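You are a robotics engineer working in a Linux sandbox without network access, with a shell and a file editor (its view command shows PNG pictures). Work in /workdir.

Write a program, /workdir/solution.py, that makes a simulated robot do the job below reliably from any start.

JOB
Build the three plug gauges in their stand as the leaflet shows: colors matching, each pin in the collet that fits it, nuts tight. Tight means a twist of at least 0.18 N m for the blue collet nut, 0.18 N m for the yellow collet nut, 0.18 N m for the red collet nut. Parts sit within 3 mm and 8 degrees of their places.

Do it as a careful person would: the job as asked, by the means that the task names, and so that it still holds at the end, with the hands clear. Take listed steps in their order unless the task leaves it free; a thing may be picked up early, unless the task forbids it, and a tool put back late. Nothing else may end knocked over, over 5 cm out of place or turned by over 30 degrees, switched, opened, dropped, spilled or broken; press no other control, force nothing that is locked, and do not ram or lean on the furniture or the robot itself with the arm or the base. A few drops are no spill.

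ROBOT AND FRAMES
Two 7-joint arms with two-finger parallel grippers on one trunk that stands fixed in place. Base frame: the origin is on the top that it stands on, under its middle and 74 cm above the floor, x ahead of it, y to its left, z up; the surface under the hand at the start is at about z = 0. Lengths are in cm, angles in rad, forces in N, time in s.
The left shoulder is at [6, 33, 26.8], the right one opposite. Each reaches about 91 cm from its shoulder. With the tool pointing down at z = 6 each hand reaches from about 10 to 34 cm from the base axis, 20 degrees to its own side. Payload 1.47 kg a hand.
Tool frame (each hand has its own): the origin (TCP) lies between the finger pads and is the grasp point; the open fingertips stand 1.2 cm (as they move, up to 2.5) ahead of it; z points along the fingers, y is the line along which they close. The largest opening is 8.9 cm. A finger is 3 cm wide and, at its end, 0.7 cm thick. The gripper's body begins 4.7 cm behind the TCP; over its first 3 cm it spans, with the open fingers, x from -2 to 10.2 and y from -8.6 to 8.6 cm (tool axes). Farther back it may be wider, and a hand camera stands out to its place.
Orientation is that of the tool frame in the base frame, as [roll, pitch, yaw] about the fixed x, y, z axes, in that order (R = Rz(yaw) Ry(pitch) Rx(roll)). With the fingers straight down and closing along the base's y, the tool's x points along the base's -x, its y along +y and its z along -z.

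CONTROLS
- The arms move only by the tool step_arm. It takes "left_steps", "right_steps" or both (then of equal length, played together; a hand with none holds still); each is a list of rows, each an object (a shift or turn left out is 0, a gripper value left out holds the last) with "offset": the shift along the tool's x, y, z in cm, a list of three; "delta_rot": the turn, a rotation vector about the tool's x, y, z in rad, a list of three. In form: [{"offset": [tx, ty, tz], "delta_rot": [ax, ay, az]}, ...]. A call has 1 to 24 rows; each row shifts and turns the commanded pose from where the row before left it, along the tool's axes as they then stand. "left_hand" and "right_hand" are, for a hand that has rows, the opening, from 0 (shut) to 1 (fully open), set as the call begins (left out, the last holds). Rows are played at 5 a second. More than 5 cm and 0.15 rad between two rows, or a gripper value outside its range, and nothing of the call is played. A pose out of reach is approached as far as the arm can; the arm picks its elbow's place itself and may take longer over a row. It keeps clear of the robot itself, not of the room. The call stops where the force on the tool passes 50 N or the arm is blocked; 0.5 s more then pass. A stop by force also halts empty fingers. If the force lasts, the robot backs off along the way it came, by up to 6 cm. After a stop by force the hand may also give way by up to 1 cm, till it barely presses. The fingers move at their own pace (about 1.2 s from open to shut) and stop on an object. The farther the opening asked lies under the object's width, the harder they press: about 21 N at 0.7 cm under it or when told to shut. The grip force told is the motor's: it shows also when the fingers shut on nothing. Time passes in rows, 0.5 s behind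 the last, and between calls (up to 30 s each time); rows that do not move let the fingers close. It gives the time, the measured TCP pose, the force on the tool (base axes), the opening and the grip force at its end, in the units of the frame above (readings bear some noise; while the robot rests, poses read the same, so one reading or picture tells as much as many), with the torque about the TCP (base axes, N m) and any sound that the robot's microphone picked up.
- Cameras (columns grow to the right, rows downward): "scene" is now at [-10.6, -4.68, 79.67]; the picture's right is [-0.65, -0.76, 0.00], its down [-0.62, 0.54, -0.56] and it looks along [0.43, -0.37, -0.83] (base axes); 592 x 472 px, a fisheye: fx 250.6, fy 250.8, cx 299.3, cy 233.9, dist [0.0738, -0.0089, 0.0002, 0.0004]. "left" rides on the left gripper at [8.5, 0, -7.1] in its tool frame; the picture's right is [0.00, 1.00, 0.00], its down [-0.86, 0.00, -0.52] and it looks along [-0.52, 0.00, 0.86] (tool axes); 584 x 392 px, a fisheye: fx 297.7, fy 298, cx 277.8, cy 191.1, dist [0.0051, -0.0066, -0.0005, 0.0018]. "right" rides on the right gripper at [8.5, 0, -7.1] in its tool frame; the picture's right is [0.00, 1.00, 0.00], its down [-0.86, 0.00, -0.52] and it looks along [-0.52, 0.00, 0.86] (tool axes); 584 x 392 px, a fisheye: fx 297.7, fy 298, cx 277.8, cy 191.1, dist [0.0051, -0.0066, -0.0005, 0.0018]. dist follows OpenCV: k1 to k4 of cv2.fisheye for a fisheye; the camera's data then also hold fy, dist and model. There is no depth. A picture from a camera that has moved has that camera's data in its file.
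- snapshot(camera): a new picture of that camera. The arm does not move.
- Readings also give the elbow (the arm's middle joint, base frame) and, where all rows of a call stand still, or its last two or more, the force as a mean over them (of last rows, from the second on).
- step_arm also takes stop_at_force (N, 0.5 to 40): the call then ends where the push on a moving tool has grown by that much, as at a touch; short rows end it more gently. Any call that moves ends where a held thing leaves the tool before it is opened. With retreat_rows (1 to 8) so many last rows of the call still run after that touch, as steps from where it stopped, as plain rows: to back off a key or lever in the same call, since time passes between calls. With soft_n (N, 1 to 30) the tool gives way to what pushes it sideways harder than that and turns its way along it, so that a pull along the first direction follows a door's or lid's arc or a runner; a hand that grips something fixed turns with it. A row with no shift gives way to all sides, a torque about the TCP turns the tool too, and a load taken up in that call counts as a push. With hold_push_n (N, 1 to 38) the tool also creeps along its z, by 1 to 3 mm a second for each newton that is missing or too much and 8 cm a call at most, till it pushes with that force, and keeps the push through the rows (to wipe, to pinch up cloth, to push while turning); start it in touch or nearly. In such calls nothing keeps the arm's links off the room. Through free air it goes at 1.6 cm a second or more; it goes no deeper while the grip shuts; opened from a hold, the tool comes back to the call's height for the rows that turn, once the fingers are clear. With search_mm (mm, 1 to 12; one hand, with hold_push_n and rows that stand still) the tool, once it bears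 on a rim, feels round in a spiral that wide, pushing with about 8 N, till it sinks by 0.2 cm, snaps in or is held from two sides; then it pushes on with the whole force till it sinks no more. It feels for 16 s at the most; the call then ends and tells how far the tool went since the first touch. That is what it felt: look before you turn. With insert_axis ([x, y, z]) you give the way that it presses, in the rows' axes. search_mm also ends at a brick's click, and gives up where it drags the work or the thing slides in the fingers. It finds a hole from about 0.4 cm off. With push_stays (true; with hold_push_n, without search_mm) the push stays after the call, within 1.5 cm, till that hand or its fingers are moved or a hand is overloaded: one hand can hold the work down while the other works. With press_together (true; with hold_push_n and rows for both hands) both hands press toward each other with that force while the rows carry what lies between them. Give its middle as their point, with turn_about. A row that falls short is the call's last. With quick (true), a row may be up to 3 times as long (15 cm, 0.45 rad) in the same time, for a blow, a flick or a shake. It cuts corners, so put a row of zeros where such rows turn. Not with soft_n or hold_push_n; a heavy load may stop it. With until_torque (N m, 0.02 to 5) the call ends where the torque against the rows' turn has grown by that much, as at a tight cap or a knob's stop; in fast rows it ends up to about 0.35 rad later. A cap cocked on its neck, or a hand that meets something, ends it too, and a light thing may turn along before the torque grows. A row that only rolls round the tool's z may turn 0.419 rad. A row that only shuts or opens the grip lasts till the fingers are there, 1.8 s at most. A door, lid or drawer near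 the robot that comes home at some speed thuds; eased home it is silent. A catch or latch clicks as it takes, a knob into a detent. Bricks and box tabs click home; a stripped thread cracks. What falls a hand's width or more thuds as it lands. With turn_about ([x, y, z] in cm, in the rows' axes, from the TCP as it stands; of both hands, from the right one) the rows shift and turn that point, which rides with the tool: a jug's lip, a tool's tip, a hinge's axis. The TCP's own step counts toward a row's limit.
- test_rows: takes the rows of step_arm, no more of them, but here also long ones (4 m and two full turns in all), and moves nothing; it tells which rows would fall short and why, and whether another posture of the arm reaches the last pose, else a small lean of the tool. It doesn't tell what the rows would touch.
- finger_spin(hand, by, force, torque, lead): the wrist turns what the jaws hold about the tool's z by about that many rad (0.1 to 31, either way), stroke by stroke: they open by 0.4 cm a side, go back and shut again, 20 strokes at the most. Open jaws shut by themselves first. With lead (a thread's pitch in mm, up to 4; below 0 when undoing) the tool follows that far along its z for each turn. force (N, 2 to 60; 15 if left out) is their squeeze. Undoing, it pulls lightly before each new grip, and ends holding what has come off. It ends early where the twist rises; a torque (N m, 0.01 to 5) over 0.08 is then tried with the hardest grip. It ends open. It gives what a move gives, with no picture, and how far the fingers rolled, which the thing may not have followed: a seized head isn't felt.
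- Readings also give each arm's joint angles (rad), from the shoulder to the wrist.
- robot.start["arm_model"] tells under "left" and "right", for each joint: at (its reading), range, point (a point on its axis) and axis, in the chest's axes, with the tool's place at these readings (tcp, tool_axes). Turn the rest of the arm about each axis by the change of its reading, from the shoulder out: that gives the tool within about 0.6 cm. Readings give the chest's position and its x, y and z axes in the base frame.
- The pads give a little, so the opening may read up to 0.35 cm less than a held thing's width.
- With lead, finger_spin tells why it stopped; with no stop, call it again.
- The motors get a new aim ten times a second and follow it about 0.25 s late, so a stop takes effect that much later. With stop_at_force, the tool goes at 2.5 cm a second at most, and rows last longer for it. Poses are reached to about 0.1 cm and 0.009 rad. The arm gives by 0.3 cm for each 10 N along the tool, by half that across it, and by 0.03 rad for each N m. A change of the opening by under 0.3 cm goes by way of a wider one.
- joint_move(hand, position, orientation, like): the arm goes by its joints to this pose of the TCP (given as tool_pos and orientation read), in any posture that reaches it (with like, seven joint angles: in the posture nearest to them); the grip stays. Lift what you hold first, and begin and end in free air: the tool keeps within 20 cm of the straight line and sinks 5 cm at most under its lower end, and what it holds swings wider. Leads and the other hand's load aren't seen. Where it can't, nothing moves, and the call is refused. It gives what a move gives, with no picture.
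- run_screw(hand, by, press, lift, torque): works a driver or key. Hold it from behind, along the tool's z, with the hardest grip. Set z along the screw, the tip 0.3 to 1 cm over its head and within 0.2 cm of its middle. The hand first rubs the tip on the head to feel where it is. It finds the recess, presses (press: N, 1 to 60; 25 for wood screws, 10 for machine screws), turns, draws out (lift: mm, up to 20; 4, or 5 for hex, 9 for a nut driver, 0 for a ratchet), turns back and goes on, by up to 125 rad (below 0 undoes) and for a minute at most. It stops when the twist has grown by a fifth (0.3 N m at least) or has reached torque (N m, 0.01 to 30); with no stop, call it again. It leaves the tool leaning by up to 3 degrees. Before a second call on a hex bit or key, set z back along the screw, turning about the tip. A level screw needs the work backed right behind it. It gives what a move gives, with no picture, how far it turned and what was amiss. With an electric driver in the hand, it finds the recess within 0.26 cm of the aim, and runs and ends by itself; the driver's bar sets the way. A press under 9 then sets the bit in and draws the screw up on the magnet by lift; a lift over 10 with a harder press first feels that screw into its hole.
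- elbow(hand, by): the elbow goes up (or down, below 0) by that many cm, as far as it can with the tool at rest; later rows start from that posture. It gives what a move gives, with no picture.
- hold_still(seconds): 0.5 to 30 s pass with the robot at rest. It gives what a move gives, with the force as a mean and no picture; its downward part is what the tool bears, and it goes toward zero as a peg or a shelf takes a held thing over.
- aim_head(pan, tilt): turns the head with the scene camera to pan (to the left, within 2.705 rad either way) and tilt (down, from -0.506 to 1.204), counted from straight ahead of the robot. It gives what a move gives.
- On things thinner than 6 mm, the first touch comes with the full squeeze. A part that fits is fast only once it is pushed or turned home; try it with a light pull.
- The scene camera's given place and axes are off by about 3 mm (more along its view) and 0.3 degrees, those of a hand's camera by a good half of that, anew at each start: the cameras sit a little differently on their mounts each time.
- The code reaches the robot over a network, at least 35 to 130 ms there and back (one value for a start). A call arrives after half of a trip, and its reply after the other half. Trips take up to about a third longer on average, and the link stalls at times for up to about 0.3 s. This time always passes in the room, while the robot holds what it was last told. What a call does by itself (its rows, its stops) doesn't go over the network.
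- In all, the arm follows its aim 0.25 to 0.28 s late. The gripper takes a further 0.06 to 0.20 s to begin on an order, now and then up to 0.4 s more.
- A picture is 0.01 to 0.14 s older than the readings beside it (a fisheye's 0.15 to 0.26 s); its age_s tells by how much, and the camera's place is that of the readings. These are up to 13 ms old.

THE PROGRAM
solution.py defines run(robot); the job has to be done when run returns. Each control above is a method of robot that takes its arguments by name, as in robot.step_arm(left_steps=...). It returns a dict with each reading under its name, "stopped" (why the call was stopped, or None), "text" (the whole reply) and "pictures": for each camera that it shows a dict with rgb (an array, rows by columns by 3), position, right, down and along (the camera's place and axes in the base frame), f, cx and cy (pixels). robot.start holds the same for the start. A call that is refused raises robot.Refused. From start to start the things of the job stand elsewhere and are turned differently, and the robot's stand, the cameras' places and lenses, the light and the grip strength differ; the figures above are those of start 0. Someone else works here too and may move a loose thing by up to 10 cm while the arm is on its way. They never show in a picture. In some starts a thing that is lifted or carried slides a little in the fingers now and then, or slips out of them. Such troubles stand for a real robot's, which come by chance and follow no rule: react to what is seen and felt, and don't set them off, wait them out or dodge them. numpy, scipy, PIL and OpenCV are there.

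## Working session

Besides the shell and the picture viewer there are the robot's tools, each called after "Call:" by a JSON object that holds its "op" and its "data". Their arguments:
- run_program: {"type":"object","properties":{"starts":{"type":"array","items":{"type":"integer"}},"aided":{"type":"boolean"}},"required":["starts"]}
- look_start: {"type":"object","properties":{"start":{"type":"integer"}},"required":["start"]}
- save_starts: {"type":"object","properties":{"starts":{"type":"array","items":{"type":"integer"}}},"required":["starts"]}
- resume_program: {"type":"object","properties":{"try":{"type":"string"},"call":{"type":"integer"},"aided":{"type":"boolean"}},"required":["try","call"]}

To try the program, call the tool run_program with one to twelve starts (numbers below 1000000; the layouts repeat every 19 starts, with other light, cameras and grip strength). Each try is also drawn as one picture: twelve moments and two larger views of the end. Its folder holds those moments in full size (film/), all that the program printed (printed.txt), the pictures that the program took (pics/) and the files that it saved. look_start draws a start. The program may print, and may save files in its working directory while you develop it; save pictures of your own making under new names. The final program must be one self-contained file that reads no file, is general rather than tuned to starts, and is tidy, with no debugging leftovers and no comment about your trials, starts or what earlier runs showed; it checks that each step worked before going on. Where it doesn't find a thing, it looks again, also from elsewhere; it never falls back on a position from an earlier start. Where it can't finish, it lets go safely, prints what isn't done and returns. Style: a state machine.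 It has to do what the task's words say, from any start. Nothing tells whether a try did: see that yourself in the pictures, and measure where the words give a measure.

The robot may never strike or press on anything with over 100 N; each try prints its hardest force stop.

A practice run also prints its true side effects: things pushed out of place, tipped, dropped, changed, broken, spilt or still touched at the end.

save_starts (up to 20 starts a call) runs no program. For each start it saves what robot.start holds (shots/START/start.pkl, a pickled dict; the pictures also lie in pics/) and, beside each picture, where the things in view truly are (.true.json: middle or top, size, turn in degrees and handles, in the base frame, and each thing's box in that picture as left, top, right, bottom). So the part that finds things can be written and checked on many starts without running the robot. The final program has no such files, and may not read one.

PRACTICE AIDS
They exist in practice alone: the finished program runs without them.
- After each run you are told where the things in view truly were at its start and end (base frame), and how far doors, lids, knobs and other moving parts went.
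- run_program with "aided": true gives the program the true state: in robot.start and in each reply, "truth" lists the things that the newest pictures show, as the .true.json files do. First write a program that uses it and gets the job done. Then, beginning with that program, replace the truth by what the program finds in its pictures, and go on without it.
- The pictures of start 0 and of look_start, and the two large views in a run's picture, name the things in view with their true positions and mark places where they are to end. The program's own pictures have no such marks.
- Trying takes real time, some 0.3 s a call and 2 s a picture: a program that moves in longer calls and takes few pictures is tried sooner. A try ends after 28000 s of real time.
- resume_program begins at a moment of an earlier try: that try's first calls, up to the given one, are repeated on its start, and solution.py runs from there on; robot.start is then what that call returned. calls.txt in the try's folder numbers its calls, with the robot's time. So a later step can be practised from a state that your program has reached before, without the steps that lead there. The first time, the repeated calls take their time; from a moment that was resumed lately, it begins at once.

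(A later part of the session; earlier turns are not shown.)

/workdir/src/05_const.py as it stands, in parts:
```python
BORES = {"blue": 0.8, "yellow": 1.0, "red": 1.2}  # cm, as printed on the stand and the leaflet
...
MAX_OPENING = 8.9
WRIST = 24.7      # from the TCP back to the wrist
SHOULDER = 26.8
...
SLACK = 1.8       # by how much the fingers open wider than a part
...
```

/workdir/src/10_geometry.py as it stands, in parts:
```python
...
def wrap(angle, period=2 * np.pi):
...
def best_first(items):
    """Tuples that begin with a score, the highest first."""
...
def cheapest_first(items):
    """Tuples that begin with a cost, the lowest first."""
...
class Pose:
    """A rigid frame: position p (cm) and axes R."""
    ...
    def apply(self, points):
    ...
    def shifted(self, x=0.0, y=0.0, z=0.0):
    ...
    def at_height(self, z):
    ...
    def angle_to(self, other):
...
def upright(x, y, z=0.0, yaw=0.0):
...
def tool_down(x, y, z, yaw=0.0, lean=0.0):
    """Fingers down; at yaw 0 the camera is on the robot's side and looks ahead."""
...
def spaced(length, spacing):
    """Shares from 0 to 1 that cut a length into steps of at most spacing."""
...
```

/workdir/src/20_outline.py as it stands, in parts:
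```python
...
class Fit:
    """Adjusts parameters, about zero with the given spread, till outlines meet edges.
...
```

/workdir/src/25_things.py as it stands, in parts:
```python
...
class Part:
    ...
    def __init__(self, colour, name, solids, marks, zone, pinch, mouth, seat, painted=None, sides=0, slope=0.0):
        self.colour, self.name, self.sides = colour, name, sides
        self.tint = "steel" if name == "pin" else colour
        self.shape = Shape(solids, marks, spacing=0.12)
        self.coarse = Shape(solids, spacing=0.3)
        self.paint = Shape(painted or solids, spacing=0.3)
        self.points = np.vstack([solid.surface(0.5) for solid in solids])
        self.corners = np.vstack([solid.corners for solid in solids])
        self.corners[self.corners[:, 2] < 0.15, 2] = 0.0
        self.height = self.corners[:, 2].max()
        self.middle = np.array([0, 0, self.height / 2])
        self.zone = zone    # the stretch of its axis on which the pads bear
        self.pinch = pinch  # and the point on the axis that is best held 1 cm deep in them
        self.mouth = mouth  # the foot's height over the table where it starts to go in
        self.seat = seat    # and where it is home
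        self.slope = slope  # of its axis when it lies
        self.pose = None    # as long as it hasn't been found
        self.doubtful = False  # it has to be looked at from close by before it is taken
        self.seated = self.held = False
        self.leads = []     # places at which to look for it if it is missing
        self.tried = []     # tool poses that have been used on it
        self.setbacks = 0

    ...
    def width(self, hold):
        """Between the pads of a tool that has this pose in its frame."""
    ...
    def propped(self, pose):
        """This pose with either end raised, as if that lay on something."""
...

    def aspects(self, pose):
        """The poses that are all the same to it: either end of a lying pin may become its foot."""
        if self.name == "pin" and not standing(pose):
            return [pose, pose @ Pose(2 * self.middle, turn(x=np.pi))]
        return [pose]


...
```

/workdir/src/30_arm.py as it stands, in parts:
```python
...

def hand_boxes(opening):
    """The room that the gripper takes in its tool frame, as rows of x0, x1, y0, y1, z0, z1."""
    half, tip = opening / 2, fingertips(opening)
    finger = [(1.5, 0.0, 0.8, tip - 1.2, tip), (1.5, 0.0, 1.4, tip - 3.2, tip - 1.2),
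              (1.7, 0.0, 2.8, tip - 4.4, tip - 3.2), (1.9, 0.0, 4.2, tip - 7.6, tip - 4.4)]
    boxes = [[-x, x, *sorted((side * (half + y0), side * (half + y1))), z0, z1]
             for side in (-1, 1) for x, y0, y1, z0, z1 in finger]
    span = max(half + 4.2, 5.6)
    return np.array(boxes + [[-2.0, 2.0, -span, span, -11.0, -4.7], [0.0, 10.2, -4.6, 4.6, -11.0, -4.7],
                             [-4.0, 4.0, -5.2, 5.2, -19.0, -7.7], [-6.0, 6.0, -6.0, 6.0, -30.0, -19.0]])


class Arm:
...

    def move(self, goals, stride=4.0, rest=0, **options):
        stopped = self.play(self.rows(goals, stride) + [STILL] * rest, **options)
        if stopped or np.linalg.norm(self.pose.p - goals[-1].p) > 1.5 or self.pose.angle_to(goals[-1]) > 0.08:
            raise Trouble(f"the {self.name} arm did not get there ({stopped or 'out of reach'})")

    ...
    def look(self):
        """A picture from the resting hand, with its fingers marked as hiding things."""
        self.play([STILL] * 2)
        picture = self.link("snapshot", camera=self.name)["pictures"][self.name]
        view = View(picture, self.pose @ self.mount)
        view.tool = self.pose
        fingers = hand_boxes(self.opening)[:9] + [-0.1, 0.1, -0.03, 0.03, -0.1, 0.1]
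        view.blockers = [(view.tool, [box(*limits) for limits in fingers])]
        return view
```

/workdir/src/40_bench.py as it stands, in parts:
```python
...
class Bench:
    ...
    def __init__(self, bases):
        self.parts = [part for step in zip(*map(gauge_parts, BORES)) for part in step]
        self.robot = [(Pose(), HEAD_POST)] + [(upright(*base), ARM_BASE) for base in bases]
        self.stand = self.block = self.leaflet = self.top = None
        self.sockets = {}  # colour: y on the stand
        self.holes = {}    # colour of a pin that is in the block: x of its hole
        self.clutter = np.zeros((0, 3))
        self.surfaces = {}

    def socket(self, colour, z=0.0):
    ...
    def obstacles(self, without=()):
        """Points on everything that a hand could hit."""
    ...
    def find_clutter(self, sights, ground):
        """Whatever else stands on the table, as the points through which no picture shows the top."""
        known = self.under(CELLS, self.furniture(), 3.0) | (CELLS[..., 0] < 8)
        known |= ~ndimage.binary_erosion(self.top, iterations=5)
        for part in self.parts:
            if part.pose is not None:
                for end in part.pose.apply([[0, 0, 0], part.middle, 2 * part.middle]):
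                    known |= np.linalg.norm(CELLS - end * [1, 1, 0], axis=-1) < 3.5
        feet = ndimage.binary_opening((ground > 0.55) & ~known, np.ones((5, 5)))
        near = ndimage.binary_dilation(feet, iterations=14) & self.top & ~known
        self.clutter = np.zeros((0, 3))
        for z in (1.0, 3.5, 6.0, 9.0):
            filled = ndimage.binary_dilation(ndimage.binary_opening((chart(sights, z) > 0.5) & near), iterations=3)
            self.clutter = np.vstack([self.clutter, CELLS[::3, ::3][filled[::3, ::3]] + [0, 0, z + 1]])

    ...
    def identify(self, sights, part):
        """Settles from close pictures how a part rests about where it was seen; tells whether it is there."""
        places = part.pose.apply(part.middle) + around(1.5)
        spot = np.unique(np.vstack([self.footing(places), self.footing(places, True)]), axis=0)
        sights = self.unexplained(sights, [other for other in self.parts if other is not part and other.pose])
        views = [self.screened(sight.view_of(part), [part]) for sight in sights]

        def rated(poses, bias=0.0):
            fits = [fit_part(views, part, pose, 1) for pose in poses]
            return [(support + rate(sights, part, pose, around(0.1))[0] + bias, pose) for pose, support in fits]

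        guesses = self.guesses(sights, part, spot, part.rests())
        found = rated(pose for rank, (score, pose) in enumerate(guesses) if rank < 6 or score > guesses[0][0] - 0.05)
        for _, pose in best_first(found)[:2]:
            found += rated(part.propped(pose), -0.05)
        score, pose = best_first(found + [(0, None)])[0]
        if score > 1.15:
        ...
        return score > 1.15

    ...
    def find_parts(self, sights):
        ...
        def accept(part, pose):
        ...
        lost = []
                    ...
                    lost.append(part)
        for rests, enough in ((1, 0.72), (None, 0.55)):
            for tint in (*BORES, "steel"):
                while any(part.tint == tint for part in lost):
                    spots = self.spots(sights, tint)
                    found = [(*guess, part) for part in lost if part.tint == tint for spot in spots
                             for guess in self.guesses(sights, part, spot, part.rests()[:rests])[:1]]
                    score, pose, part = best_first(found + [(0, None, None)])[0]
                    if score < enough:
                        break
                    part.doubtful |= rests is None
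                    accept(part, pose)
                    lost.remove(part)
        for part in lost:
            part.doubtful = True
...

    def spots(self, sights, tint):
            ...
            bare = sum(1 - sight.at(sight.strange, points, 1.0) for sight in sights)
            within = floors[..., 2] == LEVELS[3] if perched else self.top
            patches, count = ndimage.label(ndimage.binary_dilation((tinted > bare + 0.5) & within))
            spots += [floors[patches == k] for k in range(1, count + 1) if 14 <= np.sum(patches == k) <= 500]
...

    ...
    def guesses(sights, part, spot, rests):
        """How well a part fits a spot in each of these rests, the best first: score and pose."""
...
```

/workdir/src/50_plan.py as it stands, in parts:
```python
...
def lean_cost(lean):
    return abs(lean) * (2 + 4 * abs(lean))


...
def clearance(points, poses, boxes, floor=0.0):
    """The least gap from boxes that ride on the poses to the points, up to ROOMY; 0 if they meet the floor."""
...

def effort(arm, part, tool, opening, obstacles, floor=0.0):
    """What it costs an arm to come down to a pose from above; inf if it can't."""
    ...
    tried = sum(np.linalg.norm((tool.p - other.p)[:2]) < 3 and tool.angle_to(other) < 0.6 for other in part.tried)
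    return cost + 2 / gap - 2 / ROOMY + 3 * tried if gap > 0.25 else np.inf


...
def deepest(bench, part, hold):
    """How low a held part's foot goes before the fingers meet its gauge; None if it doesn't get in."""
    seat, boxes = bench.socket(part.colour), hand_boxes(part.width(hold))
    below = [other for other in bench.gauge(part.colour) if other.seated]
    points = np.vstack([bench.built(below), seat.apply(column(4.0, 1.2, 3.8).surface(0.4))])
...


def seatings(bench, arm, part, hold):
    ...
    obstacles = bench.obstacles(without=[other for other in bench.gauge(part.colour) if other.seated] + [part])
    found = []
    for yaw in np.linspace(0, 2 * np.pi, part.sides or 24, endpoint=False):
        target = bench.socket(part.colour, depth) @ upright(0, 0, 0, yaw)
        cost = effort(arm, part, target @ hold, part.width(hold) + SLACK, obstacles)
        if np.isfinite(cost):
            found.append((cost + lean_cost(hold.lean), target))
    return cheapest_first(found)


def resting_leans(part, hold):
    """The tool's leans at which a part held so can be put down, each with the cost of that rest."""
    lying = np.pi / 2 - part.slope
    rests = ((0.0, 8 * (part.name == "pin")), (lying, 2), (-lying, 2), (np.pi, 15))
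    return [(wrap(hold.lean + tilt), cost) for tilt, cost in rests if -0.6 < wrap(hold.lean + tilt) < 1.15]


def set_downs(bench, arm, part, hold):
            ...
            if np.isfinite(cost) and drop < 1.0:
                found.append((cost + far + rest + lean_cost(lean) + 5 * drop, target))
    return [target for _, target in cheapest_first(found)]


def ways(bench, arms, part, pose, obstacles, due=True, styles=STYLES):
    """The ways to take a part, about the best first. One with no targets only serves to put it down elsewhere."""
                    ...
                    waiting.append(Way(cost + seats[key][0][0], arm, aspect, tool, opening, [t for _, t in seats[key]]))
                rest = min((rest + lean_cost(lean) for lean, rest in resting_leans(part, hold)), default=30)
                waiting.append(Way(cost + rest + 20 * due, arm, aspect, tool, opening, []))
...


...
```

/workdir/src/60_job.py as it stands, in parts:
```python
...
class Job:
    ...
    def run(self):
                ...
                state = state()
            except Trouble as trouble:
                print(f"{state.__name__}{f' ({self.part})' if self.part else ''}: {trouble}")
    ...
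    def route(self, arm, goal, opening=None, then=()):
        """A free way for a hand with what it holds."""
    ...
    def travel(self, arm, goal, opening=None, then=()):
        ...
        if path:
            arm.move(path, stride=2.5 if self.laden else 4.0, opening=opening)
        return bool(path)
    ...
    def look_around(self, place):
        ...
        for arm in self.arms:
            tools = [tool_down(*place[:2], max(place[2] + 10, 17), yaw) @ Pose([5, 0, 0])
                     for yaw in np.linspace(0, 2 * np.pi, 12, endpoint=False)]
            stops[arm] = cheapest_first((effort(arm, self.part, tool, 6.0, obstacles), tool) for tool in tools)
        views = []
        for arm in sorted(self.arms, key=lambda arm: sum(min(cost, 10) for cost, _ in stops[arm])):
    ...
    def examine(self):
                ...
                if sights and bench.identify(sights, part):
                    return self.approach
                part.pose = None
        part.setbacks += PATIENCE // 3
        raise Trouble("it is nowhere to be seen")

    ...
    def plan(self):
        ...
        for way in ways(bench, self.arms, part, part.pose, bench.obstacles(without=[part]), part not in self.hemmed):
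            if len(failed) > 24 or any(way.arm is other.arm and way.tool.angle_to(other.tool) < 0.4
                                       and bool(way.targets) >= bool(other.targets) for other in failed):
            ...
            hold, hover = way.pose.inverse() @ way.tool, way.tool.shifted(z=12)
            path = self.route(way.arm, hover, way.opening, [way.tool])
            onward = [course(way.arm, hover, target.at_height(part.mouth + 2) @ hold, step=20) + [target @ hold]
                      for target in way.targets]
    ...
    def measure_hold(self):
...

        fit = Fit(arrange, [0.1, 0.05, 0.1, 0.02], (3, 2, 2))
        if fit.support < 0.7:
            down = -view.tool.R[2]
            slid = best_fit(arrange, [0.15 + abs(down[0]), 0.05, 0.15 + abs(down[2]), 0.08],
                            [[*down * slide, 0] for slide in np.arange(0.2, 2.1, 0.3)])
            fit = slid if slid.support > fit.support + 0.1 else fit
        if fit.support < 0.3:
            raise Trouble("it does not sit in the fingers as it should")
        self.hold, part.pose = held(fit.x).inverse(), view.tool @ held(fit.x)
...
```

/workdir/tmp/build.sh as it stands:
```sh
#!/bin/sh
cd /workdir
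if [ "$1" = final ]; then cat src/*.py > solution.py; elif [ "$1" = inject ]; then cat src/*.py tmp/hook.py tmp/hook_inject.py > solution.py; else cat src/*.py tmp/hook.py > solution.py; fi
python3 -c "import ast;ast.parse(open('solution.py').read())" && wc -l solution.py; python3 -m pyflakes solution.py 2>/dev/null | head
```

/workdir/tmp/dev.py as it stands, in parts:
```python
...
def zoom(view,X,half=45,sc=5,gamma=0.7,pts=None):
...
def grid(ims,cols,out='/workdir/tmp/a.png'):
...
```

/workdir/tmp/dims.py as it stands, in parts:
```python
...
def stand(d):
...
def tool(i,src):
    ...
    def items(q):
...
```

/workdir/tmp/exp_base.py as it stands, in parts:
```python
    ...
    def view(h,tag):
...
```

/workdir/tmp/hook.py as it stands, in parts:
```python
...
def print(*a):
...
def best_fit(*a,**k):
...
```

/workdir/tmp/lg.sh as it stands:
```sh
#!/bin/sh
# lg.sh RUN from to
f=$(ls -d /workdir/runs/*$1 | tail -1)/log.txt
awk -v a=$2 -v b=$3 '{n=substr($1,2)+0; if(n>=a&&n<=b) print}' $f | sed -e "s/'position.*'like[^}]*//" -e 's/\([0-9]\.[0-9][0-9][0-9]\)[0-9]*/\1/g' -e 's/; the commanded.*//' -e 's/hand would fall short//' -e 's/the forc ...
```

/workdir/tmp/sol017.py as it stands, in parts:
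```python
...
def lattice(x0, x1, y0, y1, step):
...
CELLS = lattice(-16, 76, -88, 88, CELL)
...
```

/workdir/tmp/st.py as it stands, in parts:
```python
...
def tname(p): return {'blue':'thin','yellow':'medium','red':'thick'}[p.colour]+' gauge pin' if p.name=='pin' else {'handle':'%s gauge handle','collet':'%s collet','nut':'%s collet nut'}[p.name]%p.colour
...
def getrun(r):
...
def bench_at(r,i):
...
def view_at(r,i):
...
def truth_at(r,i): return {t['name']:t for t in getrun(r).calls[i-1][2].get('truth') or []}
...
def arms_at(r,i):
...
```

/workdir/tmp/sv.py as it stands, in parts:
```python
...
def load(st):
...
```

```bash
cd /workdir; cp -r src old/src_v2; python3 tmp/t36.py | cut -c1-330; for s in 59 60 67 69; do echo == $s; grep -h "PRINT\|DROP" runs/018_start$s/log.txt | cut -c1-150 | awk '!s[$3 $4 $5 $6 $7 $8 $9]++' | head -14; done
```

```text
natural [('39', 911, 'red nut', np.float64(0.54)), ('39', 914, 'red nut', np.float64(0.5)), ('39', 917, 'red nut', np.float64(0.56)), ('39', 922, 'red nut', np.float64(0.17)), ('49', 309, 'blue pin', np.float64(0.57)), ('49', 314, 'blue pin', np.float64(0.45)), ('54', 206, 'red handle', np.float64(0.34)), ('54', 274, 'yellow col
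0.7 0.1 {('collet', False): (101, 2), ('collet', True): (101, 3), ('handle', False): (97, 0), ('handle', True): (97, 0), ('nut', False): (89, 4), ('nut', True): (89, 5), ('pin', False): (87, 4), ('pin', True): (87, 21)}
2 0.1 {('collet', False): (101, 2), ('collet', True): (101, 3), ('handle', False): (97, 0), ('handle', True): (97, 0), ('nut', False): (89, 4), ('nut', True): (89, 5), ('pin', False): (87, 2), ('pin', True): (87, 13)}
2 0.06 {('collet', False): (101, 2), ('collet', True): (101, 3), ('handle', False): (97, 0), ('handle', True): (97, 0), ('nut', False): (89, 4), ('nut', True): (89, 5), ('pin', False): (87, 3), ('pin', True): (87, 10)}
2 0.03 {('collet', False): (101, 3), ('collet', True): (101, 3), ('handle', False): (97, 0), ('handle', True): (97, 0), ('nut', False): (89, 4), ('nut', True): (89, 5), ('pin', False): (87, 5), ('pin', True): (87, 10)}
016_start47 301 blue pin 1.3 [0.03 0.03 0.02] [(0.53, -1.3), (0.52, -1.0), (0.59, -0.6), (0.58, -0.3), (0.6, -0.2), (0.68, 0.0), (0.68, 0.4), (0.61, 0.6)]
016_start47 332 yellow pin 1.2 [ 0.03 -0.    0.06] [(0.35, -1.1), (0.35, -0.9), (0.31, -0.5), (0.44, -0.3), (0.62, 0.1), (0.62, 0.1), (0.49, 0.7), (0.62, 0.9)]
017_start39 911 red nut 0 [-0.81 -0.02 -0.54] [(0.19, -0.5), (0.26, -0.3), (0.19, 0.1), (0.23, 0.3), (0.18, 0.6), (0.19, 0.9), (0.2, 1.0), (0.18, 1.1)]
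017_start39 911 red nut 1.0 [-0.81 -0.02 -0.54] [(0.09, -1.5), (0.12, -1.3), (0.1, -1.0), (0.14, -0.7), (0.22, -0.3), (0.21, -0.1), (0.33, 0.2), (0.19, 0.5)]
017_start39 914 red nut 0 [-0.83 -0.   -0.5 ] [(0.19, -0.4), (0.19, -0.3), (0.3, 0.2), (0.24, 0.3), (0.24, 0.6), (0.26, 1.0), (0.25, 1.1), (0.27, 1.1)]
017_start39 914 red nut 0.4 [-0.83 -0.   -0.5 ] [(0.08, -0.8), (0.11, -0.7), (0.21, -0.4), (0.23, -0.1), (0.29, 0.5), (0.22, 0.6), (0.29, 0.8), (0.29, 1.0)]
017_start39 917 red nut 0 [-0.79  0.03 -0.56] [(0.18, -0.5), (0.18, -0.4), (0.25, 0.2), (0.3, 0.3), (0.14, 0.6), (0.18, 0.9), (0.15, 1.0), (0.12, 1.1)]
017_start39 917 red nut 1.3 [-0.79  0.03 -0.56] [(0.11, -1.9), (0.12, -1.5), (0.1, -1.4), (0.07, -1.0), (0.12, -0.9), (0.23, -0.5), (0.21, -0.1), (0.24, 0.2)]
017_start39 922 red nut 0 [ 0.31 -0.23 -0.17] [(0.47, -0.2), (0.37, -0.4), (0.36, -0.2), (0.3, -0.1), (0.33, 0.1), (0.46, 0.6), (0.26, 0.8), (0.35, 0.9)]
017_start39 922 red nut 1.2 [ 0.31 -0.23 -0.17] [(0.43, -1.5), (0.26, -1.5), (0.25, -0.7), (0.29, -0.3), (0.29, -0.3), (0.28, -0.3), (0.33, -0.3), (0.35, -0.2)]
017_start49 309 blue pin 0 [-0.05 -0.07 -0.57] [(0.76, -0.5), (0.77, -0.4), (0.86, -0.0), (0.8, 0.0), (0.87, 0.6), (0.87, 0.7), (0.82, 0.9), (0.86, 1.2)]
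017_start49 309 blue pin 0.5 [-0.05 -0.07 -0.57] [(0.66, -1.1), (0.73, -0.9), (0.79, -0.6), (0.76, -0.4), (0.86, -0.0), (0.84, 0.3), (0.87, 0.6), (0.85, 0.8)]
017_start54 274 yellow collet 0 [-0.05  0.    0.37] [(0.39, 0.4), (0.49, 0.4), (0.22, 1.0), (0.19, 1.3), (0.24, 1.5), (0.15, 1.8), (0.22, 1.9), (0.15, 2.4)]
017_start54 350 blue pin 0.3 [-0.   -0.01 -0.03] [(0.68, -0.3), (0.78, 0.0), (0.78, 0.0), (0.82, 0.5), (0.72, 0.6), (0.7, 1.0), (0.73, 1.2), (0.7, 1.3)]
018_start62 349 blue collet 1.3 [ 0.06 -0.01  0.02] [(0.21, -1.3), (0.4, -0.2), (0.88, -0.3), (0.88, -0.3), (0.88, -0.3), (0.88, -0.3), (0.88, -0.3), (0.88, -0.3)]
018_start69 979 red collet 1.3 [ 0.06 -0.04  0.08] [(0.16, -1.2), (0.2, -1.0), (0.19, -1.0), (0.28, -0.4), (0.43, -0.3), (0.48, -0.3), (0.12, 0.3), (0.15, 0.7)]
018_start69 1034 red collet 0 [-0.38  1.24  0.67] [(0.26, 0.6), (0.22, 0.7), (0.2, 1.1), (0.11, 1.3), (0.17, 1.7), (0.32, 2.3), (0.18, 2.4), (0.18, 2.4)]
018_start69 1034 red collet 0.5 [-0.38  1.24  0.67] [(0.21, 0.2), (0.21, 0.1), (0.28, 0.7), (0.28, 1.1), (0.13, 1.1), (0.14, 1.7), (0.17, 1.8), (0.25, 2.2)]
017_start46 305 blue pin 1.4 [-0.   -0.02  0.02] [(0.52, -1.3), (0.6, -1.1), (0.54, -0.7), (0.74, -0.5), (0.82, -0.2), (0.85, 0.0), (0.86, 0.4), (0.84, 0.5)]
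017_start46 488 red nut 0.6 [0.05 0.   0.08] [(0.17, -0.5), (0.43, -0.0), (0.56, -0.1), (0.52, 0.3), (0.22, 0.6), (0.1, 0.9), (0.16, 1.1), (0.09, 1.7)]
018_start59 434 blue pin 0 [0.02 0.05 0.02] [(0.82, 0.0), (0.84, 0.0), (0.91, 0.5), (0.71, 0.6), (0.64, 1.1), (0.65, 1.3), (0.65, 1.4), (0.66, 1.5)]
018_start59 434 blue pin 1.4 [0.02 0.05 0.02] [(0.58, -1.4), (0.59, -1.1), (0.62, -0.8), (0.6, -0.6), (0.71, -0.3), (0.84, 0.0), (0.83, 0.4), (0.84, 0.4)]
018_start59 462 yellow pin 0 [ 0.02  0.04 -1.15] [(0.77, -1.2), (0.73, -1.1), (0.76, -0.7), (0.74, -0.2), (0.85, -0.0), (0.84, -0.0), (0.9, 0.8), (0.9, 0.8)]
018_start59 466 yellow pin 1.2 [-0.07  0.08 -1.28] [(0.56, -2.5), (0.62, -2.3), (0.65, -2.0), (0.65, -1.6), (0.71, -1.2), (0.75, -1.0), (0.76, -0.6), (0.8, -0.4)]
018_start61 469 red pin 1.4 [ 0.02 -0.04 -0.01] [(0.56, -1.4), (0.63, -1.0), (0.65, -0.7), (0.82, -0.4), (0.73, -0.3), (0.81, 0.0), (0.76, 0.1), (0.64, 0.5)]
== 59
[80] DROP blue handle 15 of 18 [29.28 -3.19  5.2 ]
[84] PRINT carry (blue handle): dropped on purpose
[250] DROP blue collet 3 of 17 [30.92 15.14  3.34]
[254] PRINT carry (blue collet): dropped on purpose
[474] PRINT insert (yellow pin): it stays 0.8 cm too high
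[513] DROP red pin 6 of 14 [ 29.21 -35.01   4.59]
[517] PRINT carry (red pin): dropped on purpose
[664] DROP yellow nut 14 of 23 [ 26.35 -25.35  16.29]
[668] PRINT carry (yellow nut): dropped on purpose
[871] PRINT examine (yellow nut): it is nowhere to be seen
[1483] PRINT Not done: the yellow nut is not in its place
[1483] PRINT t 2322.3 cpu 132
== 60
[83] DROP blue handle 7 of 12 [26.45  8.67  5.23]
[87] PRINT carry (blue handle): dropped on purpose
[310] DROP blue collet 8 of 27 [26.66  0.57 10.11]
[314] PRINT carry (blue collet): dropped on purpose
[355] PRINT examine (blue collet): the left arm did not get there (stopped in row 8 (left hand): the force on the tool passed its limit at 50 N (the r
[1174] DROP red nut 7 of 24 [ 28.99 -11.47  15.32]
[1178] PRINT carry (red nut): dropped on purpose
[1264] PRINT make_room (red nut): no arm can take it
[1344] PRINT grasp (red nut): the right arm did not get there (out of reach)
[1501] PRINT approach (red nut): the right arm did not get there (out of reach)
[1955] PRINT Not done: the blue collet is not in its place; the blue pin is not in its place; the blue nut is not in its place; the red nut is not in 
[1955] PRINT t 2795.3 cpu 237
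== 67
[124] DROP yellow handle 8 of 14 [21.41  2.63  7.29]
[128] PRINT carry (yellow handle): dropped on purpose
[344] DROP yellow collet 5 of 26 [17.13 12.31  3.11]
[348] PRINT carry (yellow collet): dropped on purpose
[858] DROP blue nut 10 of 20 [32.28 -8.57  7.21]
[862] PRINT carry (blue nut): dropped on purpose
[1022] PRINT Not done: the yellow collet is not in its place; the yellow pin is not in its place; the yellow nut is not in its place
[1022] PRINT t 1773.3 cpu 265
== 69
[82] DROP blue handle 17 of 18 [26.64  3.12  5.11]
[86] PRINT carry (blue handle): dropped on purpose
[122] PRINT make_room (blue handle): no arm can take it
[885] DROP red collet 10 of 13 [27.92 -9.72 11.91]
[889] PRINT carry (red collet): dropped on purpose
[1034] PRINT insert (red collet): it does not sit in the fingers as it should
[1225] DROP red nut 13 of 16 [ 26.33 -17.23  16.46]
[1229] PRINT carry (red nut): dropped on purpose
[1391] PRINT Not done: the blue handle is not in its place; the blue collet is not in its place; the blue pin is not in its place; the blue nut is not
[1391] PRINT t 2247.4 cpu 202
```

```bash
cd /workdir; cat > tmp/t41.py <<'E'
import pickle,numpy as np,collections
D=pickle.load(open('/workdir/tmp/hold0.pkl','rb'))+pickle.load(open('/workdir/tmp/hold1.pkl','rb'))
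print('natural',[(d[0][-2:],d[1],d[2],float(round(-d[4][2],2))) for d in D if d[3]==0 and np.linalg.norm(d[4])>.3])
for near in (.03,.05,.07,.1,.12):
  for pen in (0,):
    res=collections.defaultdict(list)
    for r,i,p,fake,off,F in D:
        best=max(a[0] for a in F)
        f=next(a for a in F if a[0]>best-near)
        res[p.split()[1],fake>0].append(np.linalg.norm(f[2]))
    print(near,{k[0]+'*'*int(k[1]):(len(v),int(np.sum(np.array(v)>.3)),int(np.sum(np.array(v)>.6))) for k,v in sorted(res.items())})
for pen in (.05,.1,.15,.2):
    res=collections.defaultdict(list)
    for r,i,p,fake,off,F in D:
        f=max(F,key=lambda a:a[0]-pen*np.linalg.norm(a[3][:3]))
        res[p.split()[1],fake>0].append(np.linalg.norm(f[2]))
    print('pen',pen,{k[0]+'*'*int(k[1]):(len(v),int(np.sum(np.array(v)>.3)),int(np.sum(np.array(v)>.6))) for k,v in sorted(res.items())})
E
python3 tmp/t41.py; W=200 tmp/lg.sh 017_start39 895 935
```

```text
natural [('39', 911, 'red nut', 0.54), ('39', 914, 'red nut', 0.5), ('39', 917, 'red nut', 0.56), ('39', 922, 'red nut', 0.17), ('49', 309, 'blue pin', 0.57), ('49', 314, 'blue pin', 0.45), ('54', 206, 'red handle', 0.34), ('54', 274, 'yellow collet', -0.37), ('69', 1034, 'red collet', -0.67), ('46', 161, 'red handle', 1.13), ('59', 462, 'yellow pin', 1.15), ('59', 466, 'yellow pin', 1.28), ('59', 477, 'yellow pin', 0.83)]
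0.03 {'collet': (101, 3, 1), 'collet*': (101, 3, 1), 'handle': (97, 0, 0), 'handle*': (97, 0, 0), 'nut': (89, 4, 1), 'nut*': (89, 5, 2), 'pin': (87, 3, 1), 'pin*': (87, 8, 0)}
0.05 {'collet': (101, 2, 1), 'collet*': (101, 3, 1), 'handle': (97, 0, 0), 'handle*': (97, 0, 0), 'nut': (89, 4, 1), 'nut*': (89, 5, 2), 'pin': (87, 1, 0), 'pin*': (87, 8, 1)}
0.07 {'collet': (101, 2, 1), 'collet*': (101, 3, 1), 'handle': (97, 0, 0), 'handle*': (97, 0, 0), 'nut': (89, 4, 1), 'nut*': (89, 5, 3), 'pin': (87, 1, 0), 'pin*': (87, 12, 3)}
0.1 {'collet': (101, 2, 1), 'collet*': (101, 3, 1), 'handle': (97, 0, 0), 'handle*': (97, 0, 0), 'nut': (89, 4, 1), 'nut*': (89, 5, 3), 'pin': (87, 0, 0), 'pin*': (87, 30, 7)}
0.12 {'collet': (101, 2, 1), 'collet*': (101, 3, 1), 'handle': (97, 0, 0), 'handle*': (97, 0, 0), 'nut': (89, 4, 3), 'nut*': (89, 6, 4), 'pin': (87, 2, 0), 'pin*': (87, 50, 10)}
pen 0.05 {'collet': (101, 3, 1), 'collet*': (101, 3, 1), 'handle': (97, 1, 0), 'handle*': (97, 0, 0), 'nut': (89, 4, 1), 'nut*': (89, 5, 2), 'pin': (87, 3, 1), 'pin*': (87, 7, 0)}
pen 0.1 {'collet': (101, 2, 1), 'collet*': (101, 3, 1), 'handle': (97, 0, 0), 'handle*': (97, 1, 1), 'nut': (89, 4, 1), 'nut*': (89, 5, 3), 'pin': (87, 2, 1), 'pin*': (87, 10, 3)}
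pen 0.15 {'collet': (101, 2, 1), 'collet*': (101, 3, 1), 'handle': (97, 0, 0), 'handle*': (97, 1, 1), 'nut': (89, 4, 3), 'nut*': (89, 5, 4), 'pin': (87, 2, 1), 'pin*': (87, 20, 10)}
pen 0.2 {'collet': (101, 2, 1), 'collet*': (101, 3, 1), 'handle': (97, 1, 1), 'handle*': (97, 3, 3), 'nut': (89, 4, 3), 'nut*': (89, 5, 4), 'pin': (87, 3, 3), 'pin*': (87, 32, 20)}
[896]    step_arm {'right_hand': 0.556} [18.8, -30.1, 15.07] F [0.0, 1.1, -0.3] o 4.87 0.1  
[896]    plan right [ 18.73 -30.15   3.05] yaw 3.12 lean -0.50 hold [0.   1.12 2.32] 0.87 cpu 2.7
[898]    true [17.3, -30.1, 1.2] -91.0 tilt 0 
[898]    refine 0.651 [ 17.86 -30.08   1.71] yaw 2 tilt 79
[901]    true [17.3, -30.1, 1.2] -91.0 tilt 0 
[901]    refine 0.471 [ 18.09 -30.08   1.71] yaw 0 tilt 79
[901] GRASP red nut right t=1385.1
[903]    step_arm {'stop_at_force': 6} [19.09, -30.0, 2.82] F [0.8, 0.0, -0.3] o 4.87 0.0  
[907]    step_arm {'right_hand': 0.0} [19.09, -30.07, 3.05] F [-0.2, 0.0, 1.3] o 3.19 28.0  
[909] CARRY red nut right t=1396.6
[911]    true [17.3, -30.3, 4.4] -92.0 tilt 0 heldoff [-0.44  0.01  0.86]
[911]    fit measure_hold [ 0.08 -0.    0.01  0.  ] sup 0.19 seen 0.98
[911]    best measure_hold [-0.05 -0.01  0.31 -0.01] sup 0.26
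[911] PRINT carry (red nut): it does not sit in the fingers as it should
[911] RECOVER red nut right t=1397.8
[912] CARRY red nut right t=1399.5
[914]    true [17.3, -30.2, 7.8] -92.0 tilt 0 heldoff [-0.49 -0.01  0.84]
[914]    fit measure_hold [0.1  0.   0.02 0.  ] sup 0.19 seen 0.98
[914]    best measure_hold [-0.04 -0.02  0.86  0.03] sup 0.30
[914] PRINT carry (red nut): it does not sit in the fingers as it should
[914] RECOVER red nut right t=1400.5
[915] CARRY red nut right t=1402.2
[917]    true [17.3, -30.3, 11.0] -92.0 tilt 0 heldoff [-0.43 -0.04  0.87]
[917]    fit measure_hold [0.1  0.   0.02 0.  ] sup 0.18 seen 1.00
[917]    best measure_hold [-0.11 -0.01  1.09  0.03] sup 0.30
[917]    hold [-0.01  1.82  3.2 ] lean 0.839
[920] INSERT red nut right t=1410.8
[922]    true [16.9, -8.2, 16.3] 44.0 tilt 77 heldoff [-0.38  0.05 -0.18]
[922]    fit measure_hold [-0.07 -0.02 -0.1  -0.  ] sup 0.47 seen 0.96
[922]    best measure_hold [-0.67 -0.01  0.39 -0.  ] sup 0.46
[922]    hold [-0.03  1.71  3.18] lean 0.841
[922]    fit aim [-0.02 -0.01] sup 0.91 seen 0.24
[928]    step_arm {'stop_at_force': 4} [17.43, -9.41, 16.82] F [1.3, 0.5, 1.6] o 3.16 28.0 stopped in row 3 (right hand): TOUCH
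[929]    step_arm {'hold_push_n': 6, 'search_mm': 3} [17.48, -9.13, 16.73] F [0.1, -2.5, 7.3] o 3.16 27.4  
[930]    step_arm {'stop_at_force': 4} [17.45, -9.18, 16.8] F [0.5, -1.0, 2.9] o 3.16 27.9 stopped in row 2 (right hand): TOUCH
[931]    step_arm {'hold_push_n': 6, 'search_mm': 5} [16.99, -9.01, 16.84] F [3.6, -2.9, 6.9] o 3.16 28.1  
[932]    step_arm {'stop_at_force': 4} [16.93, -8.99, 16.92] F [1.8, -2.4, 3.3] o 3.16 27.8 stopped in row 2 (right hand): TOUCH
[933]    step_arm {'hold_push_n': 7} [16.89, -8.98, 16.93] F [2.4, -1.2, 5.2] o 3.16 27.5  
[933] PRINT insert (red nut): it stays 4.9 cm too high
[933] RECOVER red nut right t=1456.3
[934] SET_DOWN red nut right t=1457.7
[935]    test right : row 9, 10, 11, 12 (row 9: the arm would meet the other arm; short by 2.2 cm and 0.035 rad; another po
```

```bash
cd /workdir; python3 - <<'E'
import re
def sub(f,a,b,n=1):
    s=open(f).read(); assert s.count(a)==n,(f,a,s.count(a)); open(f,'w').write(s.replace(a,b))
B='src/40_bench.py'; P='src/50_plan.py'; J='src/60_job.py'; T='src/25_things.py'; A='src/30_arm.py'
# 1 wall, rim of the table, doubtful parts, refuted places
sub(B,'''        """Whatever else stands on the table, as the points through which no picture shows the top."""''',
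'''        """The wall behind the table and whatever else stands on it: points through which no picture shows the top."""''')
sub(B,'''        self.clutter = np.zeros((0, 3))
        for z in (1.0''','''        self.clutter = lattice(-88, 88, 0, 60, 2.0).reshape(-1, 3)[:, [2, 0, 1]] + [CELLS[self.top, 0].max() - 2.5, 0, 0]
        for z in (1.0''')
sub(B,'''if perched else self.top
''','''if perched else ndimage.binary_erosion(self.top, iterations=7)
''')
sub(B,'''        for rests, enough in ((1, 0.72), (None, 0.55)):
            for tint in (*BORES, "steel"):
                while any(part.tint == tint for part in lost):
                    spots = self.spots(sights, tint)
                    found = [(*guess, part) for part in lost if part.tint == tint for spot in spots
                             for guess in self.guesses(sights, part, spot, part.rests()[:rests])[:1]]
                    score, pose, part = best_first(found + [(0, None, None)])[0]
                    if score < enough:
                        break
                    part.doubtful |= rests is None
                    accept(part, pose)
                    lost.remove(part)
''','''        for fallen, tint in itertools.product((False, True), (*BORES, "steel")):
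            while wanted := [part for part in lost if part.tint == tint and (fallen or not part.doubtful)]:
                found = [(score - 0.3 * part.ruled_out(pose), pose, part)
                         for spot, part in itertools.product(self.spots(sights, tint), wanted)
                         for score, pose in self.guesses(sights, part, spot, part.rests() if fallen else [np.eye(3)])[:1]]
                score, pose, part = best_first(found + [(0, None, None)])[0]
                if score < (0.55 if fallen else 0.72):
                    break
                part.doubtful |= fallen
                accept(part, pose)
                lost.remove(part)
''')
sub(T,'''        self.tried = []     # tool''','''        self.vain = []      # places at which it seemed to be, but wasn't
        self.tried = []     # tool''')
sub(T,'''    def aspects(self, pose):''','''    def ruled_out(self, pose):
        """How often it has been looked for in vain about there."""
        return sum(np.linalg.norm((pose.apply(self.middle) - place)[:2]) < 3 for place in self.vain)

    def aspects(self, pose):''')
sub(J,'''                    return self.approach
                part.pose = None
''','''                    return self.approach
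                part.vain.append(part.pose.apply(part.middle))
                part.pose = None
''')
sub(J,'stride=2.5 if self.laden else 4.0','stride=2.5 if self.laden else 3.2')
sub(A,'def move(self, goals, stride=4.0,','def move(self, goals, stride=3.2,')
# 2 holds with the camera below
sub(P,'''    return abs(lean) * (2 + 4 * abs(lean))''','''    return abs(lean) * (2 + 4 * abs(lean)) + 12 * max(-0.5 - lean, 0)''')
sub(P,'''hand_boxes(part.width(hold))
    below =''','''hand_boxes(part.width(hold))[:FINGER_BOXES]
    below =''')
sub(P,'''    found = []
    for yaw in np.linspace(0, 2 * np.pi, part.sides or 24, endpoint=False):
        target = bench.socket(part.colour, depth) @ upright(0, 0, 0, yaw)
        cost = effort(arm, part, target @ hold, part.width(hold) + SLACK, obstacles)
        if np.isfinite(cost):
''','''    everything, body, found = bench.obstacles(without=[part]), hand_boxes(part.width(hold))[FINGER_BOXES:], []
    for yaw in np.linspace(0, 2 * np.pi, part.sides or 24, endpoint=False):
        target = bench.socket(part.colour, depth) @ upright(0, 0, 0, yaw)
        cost = effort(arm, part, target @ hold, part.width(hold) + SLACK, obstacles)
        if np.isfinite(cost) and clearance(everything, [target.at_height(part.seat) @ hold], body) > 0.25:
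''')
sub(A,'''def hand_boxes(opening):
    """The room that the gripper takes in its tool frame, as rows of x0, x1, y0, y1, z0, z1."""''','''def hand_boxes(opening):
    """The room that the gripper takes in its tool frame, fingers first, as rows of x0, x1, y0, y1, z0, z1."""''')
sub(A,'hand_boxes(self.opening)[:9]','hand_boxes(self.opening)[:FINGER_BOXES + 1]')
sub('src/05_const.py','WRIST = 24.7','FINGER_BOXES = 8  # so many boxes make up the two fingers\nWRIST = 24.7')
# 3 slides
sub(J,'''        fit = Fit(arrange, [0.1, 0.05, 0.1, 0.02], (3, 2, 2))
        if fit.support < 0.7:
            down = -view.tool.R[2]
            slid = best_fit(arrange, [0.15 + abs(down[0]), 0.05, 0.15 + abs(down[2]), 0.08],
                            [[*down * slide, 0] for slide in np.arange(0.2, 2.1, 0.3)])
            fit = slid if slid.support > fit.support + 0.1 else fit
''','''        down = -view.tool.R[2]
        fits = [Fit(arrange, [0.1, 0.05, 0.1, 0.02], (3, 2, 2))]
        fits += [Fit(arrange, [0.15 + abs(down[0]), 0.05, 0.15 + abs(down[2]), 0.08], start=[*down * slide, 0])
                 for slide in np.arange(0.2, 2.1, 0.3)]
        fit = next(fit for fit in fits if all(fit.support > other.support - 0.05 for other in fits))
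''')
# 4 toppling set-downs
sub(P,'''    """The tool's leans at which a part held so can be put down, each with the cost of that rest."""
    lying = np.pi / 2 - part.slope
    rests = ((0.0, 8 * (part.name == "pin")), (lying, 2), (-lying, 2), (np.pi, 15))
    return [(wrap(hold.lean + tilt), cost) for tilt, cost in rests if -0.6 < wrap(hold.lean + tilt) < 1.15]
''','''    """The tool's leans at which a part held so can be put down or tipped on its side, each with its cost."""
    lying = np.pi / 2 - part.slope
    for tilt, cost, play in ((0.0, 8 * (part.name == "pin"), 0), (lying, 2, 0.55), (-lying, 2, 0.55), (np.pi, 30, 0)):
        level = wrap(hold.lean + tilt)
        lean = np.clip(level, -0.6, 1.15)
        if abs(level - lean) <= play:
            yield lean, cost + lean_cost(lean) + 15 * abs(level - lean)
''')
sub(P,'cost + far + rest + lean_cost(lean) + 5 * drop','cost + far + rest + 5 * drop')
sub(P,'rest = min((rest + lean_cost(lean) for lean, rest in resting_leans(part, hold)), default=30)','rest = min((rest for _, rest in resting_leans(part, hold)), default=40)')
# 5 plan
sub(J,'len(failed) > 24 or any(way.arm is other.arm and way.tool.angle_to(other.tool) < 0.4','len(failed) > 60 or any(way.arm is other.arm and way.tool.angle_to(other.tool) < 0.2')
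sub(J,'''            path = self.route(way.arm, hover, way.opening, [way.tool])
''','''            path = self.route(way.arm, hover, way.opening, descent(way.tool, 12))
''')
sub(P,'''def effort(arm''','''def descent(goal, height):
    """Poses on the way straight down to goal, close enough together to test it."""
    return [goal.shifted(z=height * (1 - share)) for share in spaced(height, 3.0)[1:]]


def effort(arm''')
sub(P,'3 * tried','6 * tried')
# 7 identify
sub(B,'rated(part.propped(pose), -0.05)','rated(part.propped(pose), -0.15 / len(views))')
sub(J,'''            tools = [tool_down(*place[:2], max(place[2] + 10, 17), yaw) @ Pose([5, 0, 0])
                     for yaw in np.linspace(0, 2 * np.pi, 12, endpoint=False)]
            stops[arm] = cheapest_first((effort(arm, self.part, tool, 6.0, obstacles), tool) for tool in tools)
''','''            tools = [(far, tool_down(*place[:2], max(place[2] + 10, 17) + far, yaw) @ Pose([5 + 1.4 * far, 0, 0]))
                     for far in (0, 5) for yaw in np.linspace(0, 2 * np.pi, 12, endpoint=False)]
            stops[arm] = cheapest_first((effort(arm, self.part, tool, 6.0, obstacles) + far, tool) for far, tool in tools)
''')
# 8
sub(J,'except Trouble as trouble:','except (Trouble, ValueError, LookupError, ArithmeticError) as trouble:')
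E
grep -n "best_fit" src/*.py; python3 -V; tmp/build.sh; W=190 tmp/lg.sh 018_start69 82 200 | head -70
```

```text
src/20_outline.py:105:def best_fit(arrange, spread, starts, reaches=(4, 3, 2, 2)):
src/40_bench.py:177:        fit = best_fit(lambda x: [(view, view.pose, part.shape, seat.shifted(*x)) for view in views], [0.05, 0.05, 2.0],
Python 3.13.15
1921 solution.py
[82] DROP blue handle 17 of 18 [26.64  3.12  5.11]
[83]    step_arm {'right_hand': 0.437} [26.6, 3.13, 11.38] F [-1.1, -0.5, -0.3] o 3.91 0.0  
[85]    step_arm {'right_hand': 0.0} [26.82, 3.0, 20.22] F [-0.4, -0.2, -0.1] o 0.0 21.4  
[86] PRINT carry (blue handle): dropped on purpose
[86] RECOVER blue handle right t=131.6
[87] SURVEY blue handle right t=132.6
[93]    MOVED blue gauge handle [22.2, 31.7, 7.5] [22.5, -2.7, 2.4] -170.0 90
[109] EXAMINE blue handle right t=161.6
[111]    step_arm {'right_hand': 0.674} [17.55, -2.96, 16.82] F [0.2, 0.3, -0.2] o 5.96 0.0  
[113]    true [22.5, -2.7, 2.4] -170.0 tilt 90 
[115]    step_arm {'right_hand': 0.674} [27.38, -2.42, 16.97] F [0.0, 0.1, 0.5] o 5.96 0.1  
[116]    step_arm {'right_hand': 0.674} [27.78, -2.34, 17.04] F [-0.2, 0.2, 0.6] o 5.96 0.2  
[118]    true [22.5, -2.7, 2.4] -170.0 tilt 90 
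[120]    step_arm {'right_hand': 0.674} [22.68, 2.34, 17.05] F [-0.2, -0.1, 0.7] o 5.96 0.1  
[122]    true [22.5, -2.7, 2.4] -170.0 tilt 90 
[122]    identify True [22.47 -2.72  2.39] yaw -136 tilt 90
[122] APPROACH blue handle right t=187.8
[122]    plan right [20.94 -4.24  2.36] yaw 1.46 lean -0.82 hold [ 0.04 -0.03  6.26] -0.01 cpu 1.2
[122] PRINT make_room (blue handle): no arm can take it
[122] RECOVER blue handle right t=187.8
[123] SURVEY blue handle right t=195.6
[180] EXAMINE blue handle right t=280.1
[182]    step_arm {'left_hand': 0.674} [17.42, -2.84, 17.33] F [0.6, 0.7, -0.7] o 6.0 0.0  
[184]    true [22.5, -2.7, 2.4] -170.0 tilt 90 
[186]    step_arm {'left_hand': 0.674} [27.36, -2.6, 16.98] F [-0.8, 0.3, 0.4] o 6.0 0.1  
[187]    step_arm {'left_hand': 0.674} [27.81, -2.55, 17.0] F [0.4, 0.6, 0.2] o 6.0 0.0  
[189]    true [22.5, -2.7, 2.4] -170.0 tilt 90 
[191]    step_arm {'left_hand': 0.674} [22.71, -7.85, 17.16] F [-0.4, 0.5, 0.6] o 6.0 0.2  
[193]    true [22.5, -2.7, 2.4] -170.0 tilt 90 
[193]    identify True [22.48 -2.7   2.39] yaw -136 tilt 90
[193] APPROACH blue handle left t=301.9
[193]    plan left [20.96 -4.23  2.36] yaw 1.46 lean -0.82 hold [ 0.04 -0.03  6.26] -0.01 cpu 0.8
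[193] PRINT make_room (blue handle): no arm can take it
[193] RECOVER blue handle left t=301.9
[194] SURVEY blue handle left t=308.0
```

```bash
cd /workdir; cat > tmp/t42.py <<'E'
exec(open('/workdir/tmp/st.py').read())
import time
ims=[]
for r,name,i0 in (('018_start69','blue handle',122),('018_start60','red nut',1264),('018_start67','blue nut',1000),('018_start67','yellow collet',420)):
    R=getrun(r); I=[i for i in R.states if i<=i0]; i=I[-1]
    b,part=bench_at(r,i); part=[p for p in b.parts if str(p)==name][0]; arms=arms_at(r,i)
    t=[truth_at(r,k).get(tname(part)) for k in I[-8:]]; t=[x for x in t if x][-1]
    print(r,i,name,t['centre'],t['tilt'],part.pose and part.pose.apply(part.middle),'stand',b.stand.p,np.degrees(b.stand.yaw))
    ims.append(zoom(view_at(r,i),t['centre'],110,2))
    if part.pose is None: continue
    t0=time.time(); W=list(ways(b,arms,part,part.pose,b.obstacles(without=[part])))
    print(len(W),time.time()-t0)
    for w in W[:6]: print('  ',round(w.cost,1),w.arm.name,w.tool.p,round(w.tool.yaw,2),round(w.tool.lean,2),round(w.opening,1),len(w.targets))
grid(ims,4)
E
python3 tmp/t42.py; grep -h "PRINT\|DROP\|MOVED" runs/018_start67/log.txt | cut -c1-150 | head -30
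```

```text
018_start69 122 blue handle [22.5, -2.7, 2.4] 90 [22.64 -2.68  2.39] stand [26.502 -4.976  0.   ] -0.29327460242959585
0 1.2823982238769531
018_start60 1241 red nut [11.4, -24.8, 1.6] 90 [ 11.32 -24.92   1.11] stand [21.5   -5.001  0.   ] 0.04866982986833427
120 8.88957953453064
   3.5 left [ 11.594 -24.646   2.89 ] -2.36 -0.25 5.0 4
   3.6 left [ 11.514 -24.584   2.89 ] -2.09 -0.25 4.9 4
   5.5 left [ 11.594 -24.646   2.89 ] -2.36 -0.25 4.0 4
   5.6 left [ 11.656 -24.726   2.89 ] -2.62 -0.25 4.9 4
   5.6 left [ 11.514 -24.584   2.89 ] -2.09 -0.25 3.9 4
   5.7 left [ 11.42  -24.545   2.89 ] -1.83 -0.25 4.9 4
018_start67 997 blue nut [26.5, 3.0, 9.5] 0 [26.548  3.061  9.416] stand [26.496 -4.979  0.   ] -0.03466591189090518
3012 21.21428418159485
   0.8 right [26.548  3.061 11.145] 3.14 0.0 4.9 4
   0.9 right [26.548  3.061 11.145] -2.88 0.0 4.9 4
   0.9 right [26.548  3.061 11.144] 2.88 0.0 5.0 4
   1.0 right [26.548  3.061 11.144] -2.62 0.0 5.0 4
   1.0 right [26.548  3.061 11.145] -0.0 0.0 4.9 4
   1.0 right [26.548  3.061 11.145] 2.62 0.0 4.9 4
018_start67 417 yellow collet [22.4, 10.2, 4.6] 179 [24.    20.     1.478] stand [26.496 -4.979  0.   ] -0.03466591189090518
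1176 14.920385360717773
   35.2 left [24.045 20.     3.091] 3.14 -0.5 3.9 0
   35.3 left [24.044 20.012  3.091] -2.88 -0.5 3.9 0
   35.3 left [24.044 19.988  3.091] 2.88 -0.5 3.9 0
   35.4 left [24.039 20.023  3.091] -2.62 -0.5 3.9 0
   35.4 left [24.039 19.977  3.091] 2.62 -0.5 3.9 0
   35.5 left [24.032 20.032  3.091] -2.36 -0.5 3.9 0
[91]    MOVED blue gauge handle [26.5, 3.0, 9.4] [26.5, 3.0, 5.3] -29.0 0
[124] DROP yellow handle 8 of 14 [21.41  2.63  7.29]
[128] PRINT carry (yellow handle): dropped on purpose
[135]    MOVED yellow gauge handle [14.6, 12.7, 7.5] [17.6, -0.1, 1.2] -30.0 90
[201]    MOVED yellow gauge handle [17.6, -0.1, 4.5] [42.0, -2.0, 1.2] -60.0 90
[247]    MOVED yellow gauge handle [26.5, -5.0, 9.3] [26.5, -5.0, 5.3] 150.0 0
[286]    MOVED red gauge handle [26.4, -12.9, 9.5] [26.5, -13.0, 5.3] 150.0 0
[332]    MOVED blue collet [26.4, 3.0, 12.4] [26.5, 3.0, 8.9] -89.0 0
[344] DROP yellow collet 5 of 26 [17.13 12.31  3.11]
[348] PRINT carry (yellow collet): dropped on purpose
[355]    MOVED yellow collet [14.4, 17.6, 4.6] [22.4, 10.2, 1.5] 33.0 180
[458]    MOVED yellow collet [24.1, 20.0, 4.7] [24.0, 20.1, 1.5] 107.0 180
[497]    MOVED yellow collet [24.0, 20.2, 4.7] [24.0, 20.0, 1.5] 108.0 180
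[662]    MOVED yellow collet [24.1, 20.2, 4.8] [24.0, 20.0, 1.5] 109.0 180
[702]    MOVED yellow collet [24.0, 20.0, 4.8] [23.9, 20.0, 1.5] 111.0 180
[743]    MOVED yellow collet [24.0, 20.0, 4.8] [24.1, 20.1, 1.5] 112.0 180
[786]    MOVED red collet [26.5, -13.0, 12.4] [26.5, -13.0, 8.9] 128.0 0
[811]    MOVED thin gauge pin [26.5, 3.1, 15.0] [26.5, 3.1, 10.4] 15.0 0
[841]    MOVED thick gauge pin [26.4, -13.0, 14.8] [26.5, -12.9, 10.4] -150.0 0
[858] DROP blue nut 10 of 20 [32.28 -8.57  7.21]
[862] PRINT carry (blue nut): dropped on purpose
[868]    MOVED blue collet nut [40.3, -23.4, 4.5] [34.2, -7.8, 1.2] 20.0 0
[963]    MOVED blue collet nut [26.5, 3.1, 16.2] [26.5, 3.0, 10.0] 46.0 0
[973]    MOVED blue collet nut [26.5, 3.0, 10.0] [26.5, 3.0, 9.5] 25.0 0
[1006]    MOVED red collet nut [26.4, -13.1, 16.2] [26.5, -13.0, 10.0] 91.0 0
[1017]    MOVED red collet nut [26.5, -13.0, 10.0] [26.5, -13.0, 9.5] 72.0 0
[1022] PRINT Not done: the yellow collet is not in its place; the yellow pin is not in its place; the yellow nut is not in its place
[1022] PRINT t 1773.3 cpu 265
```

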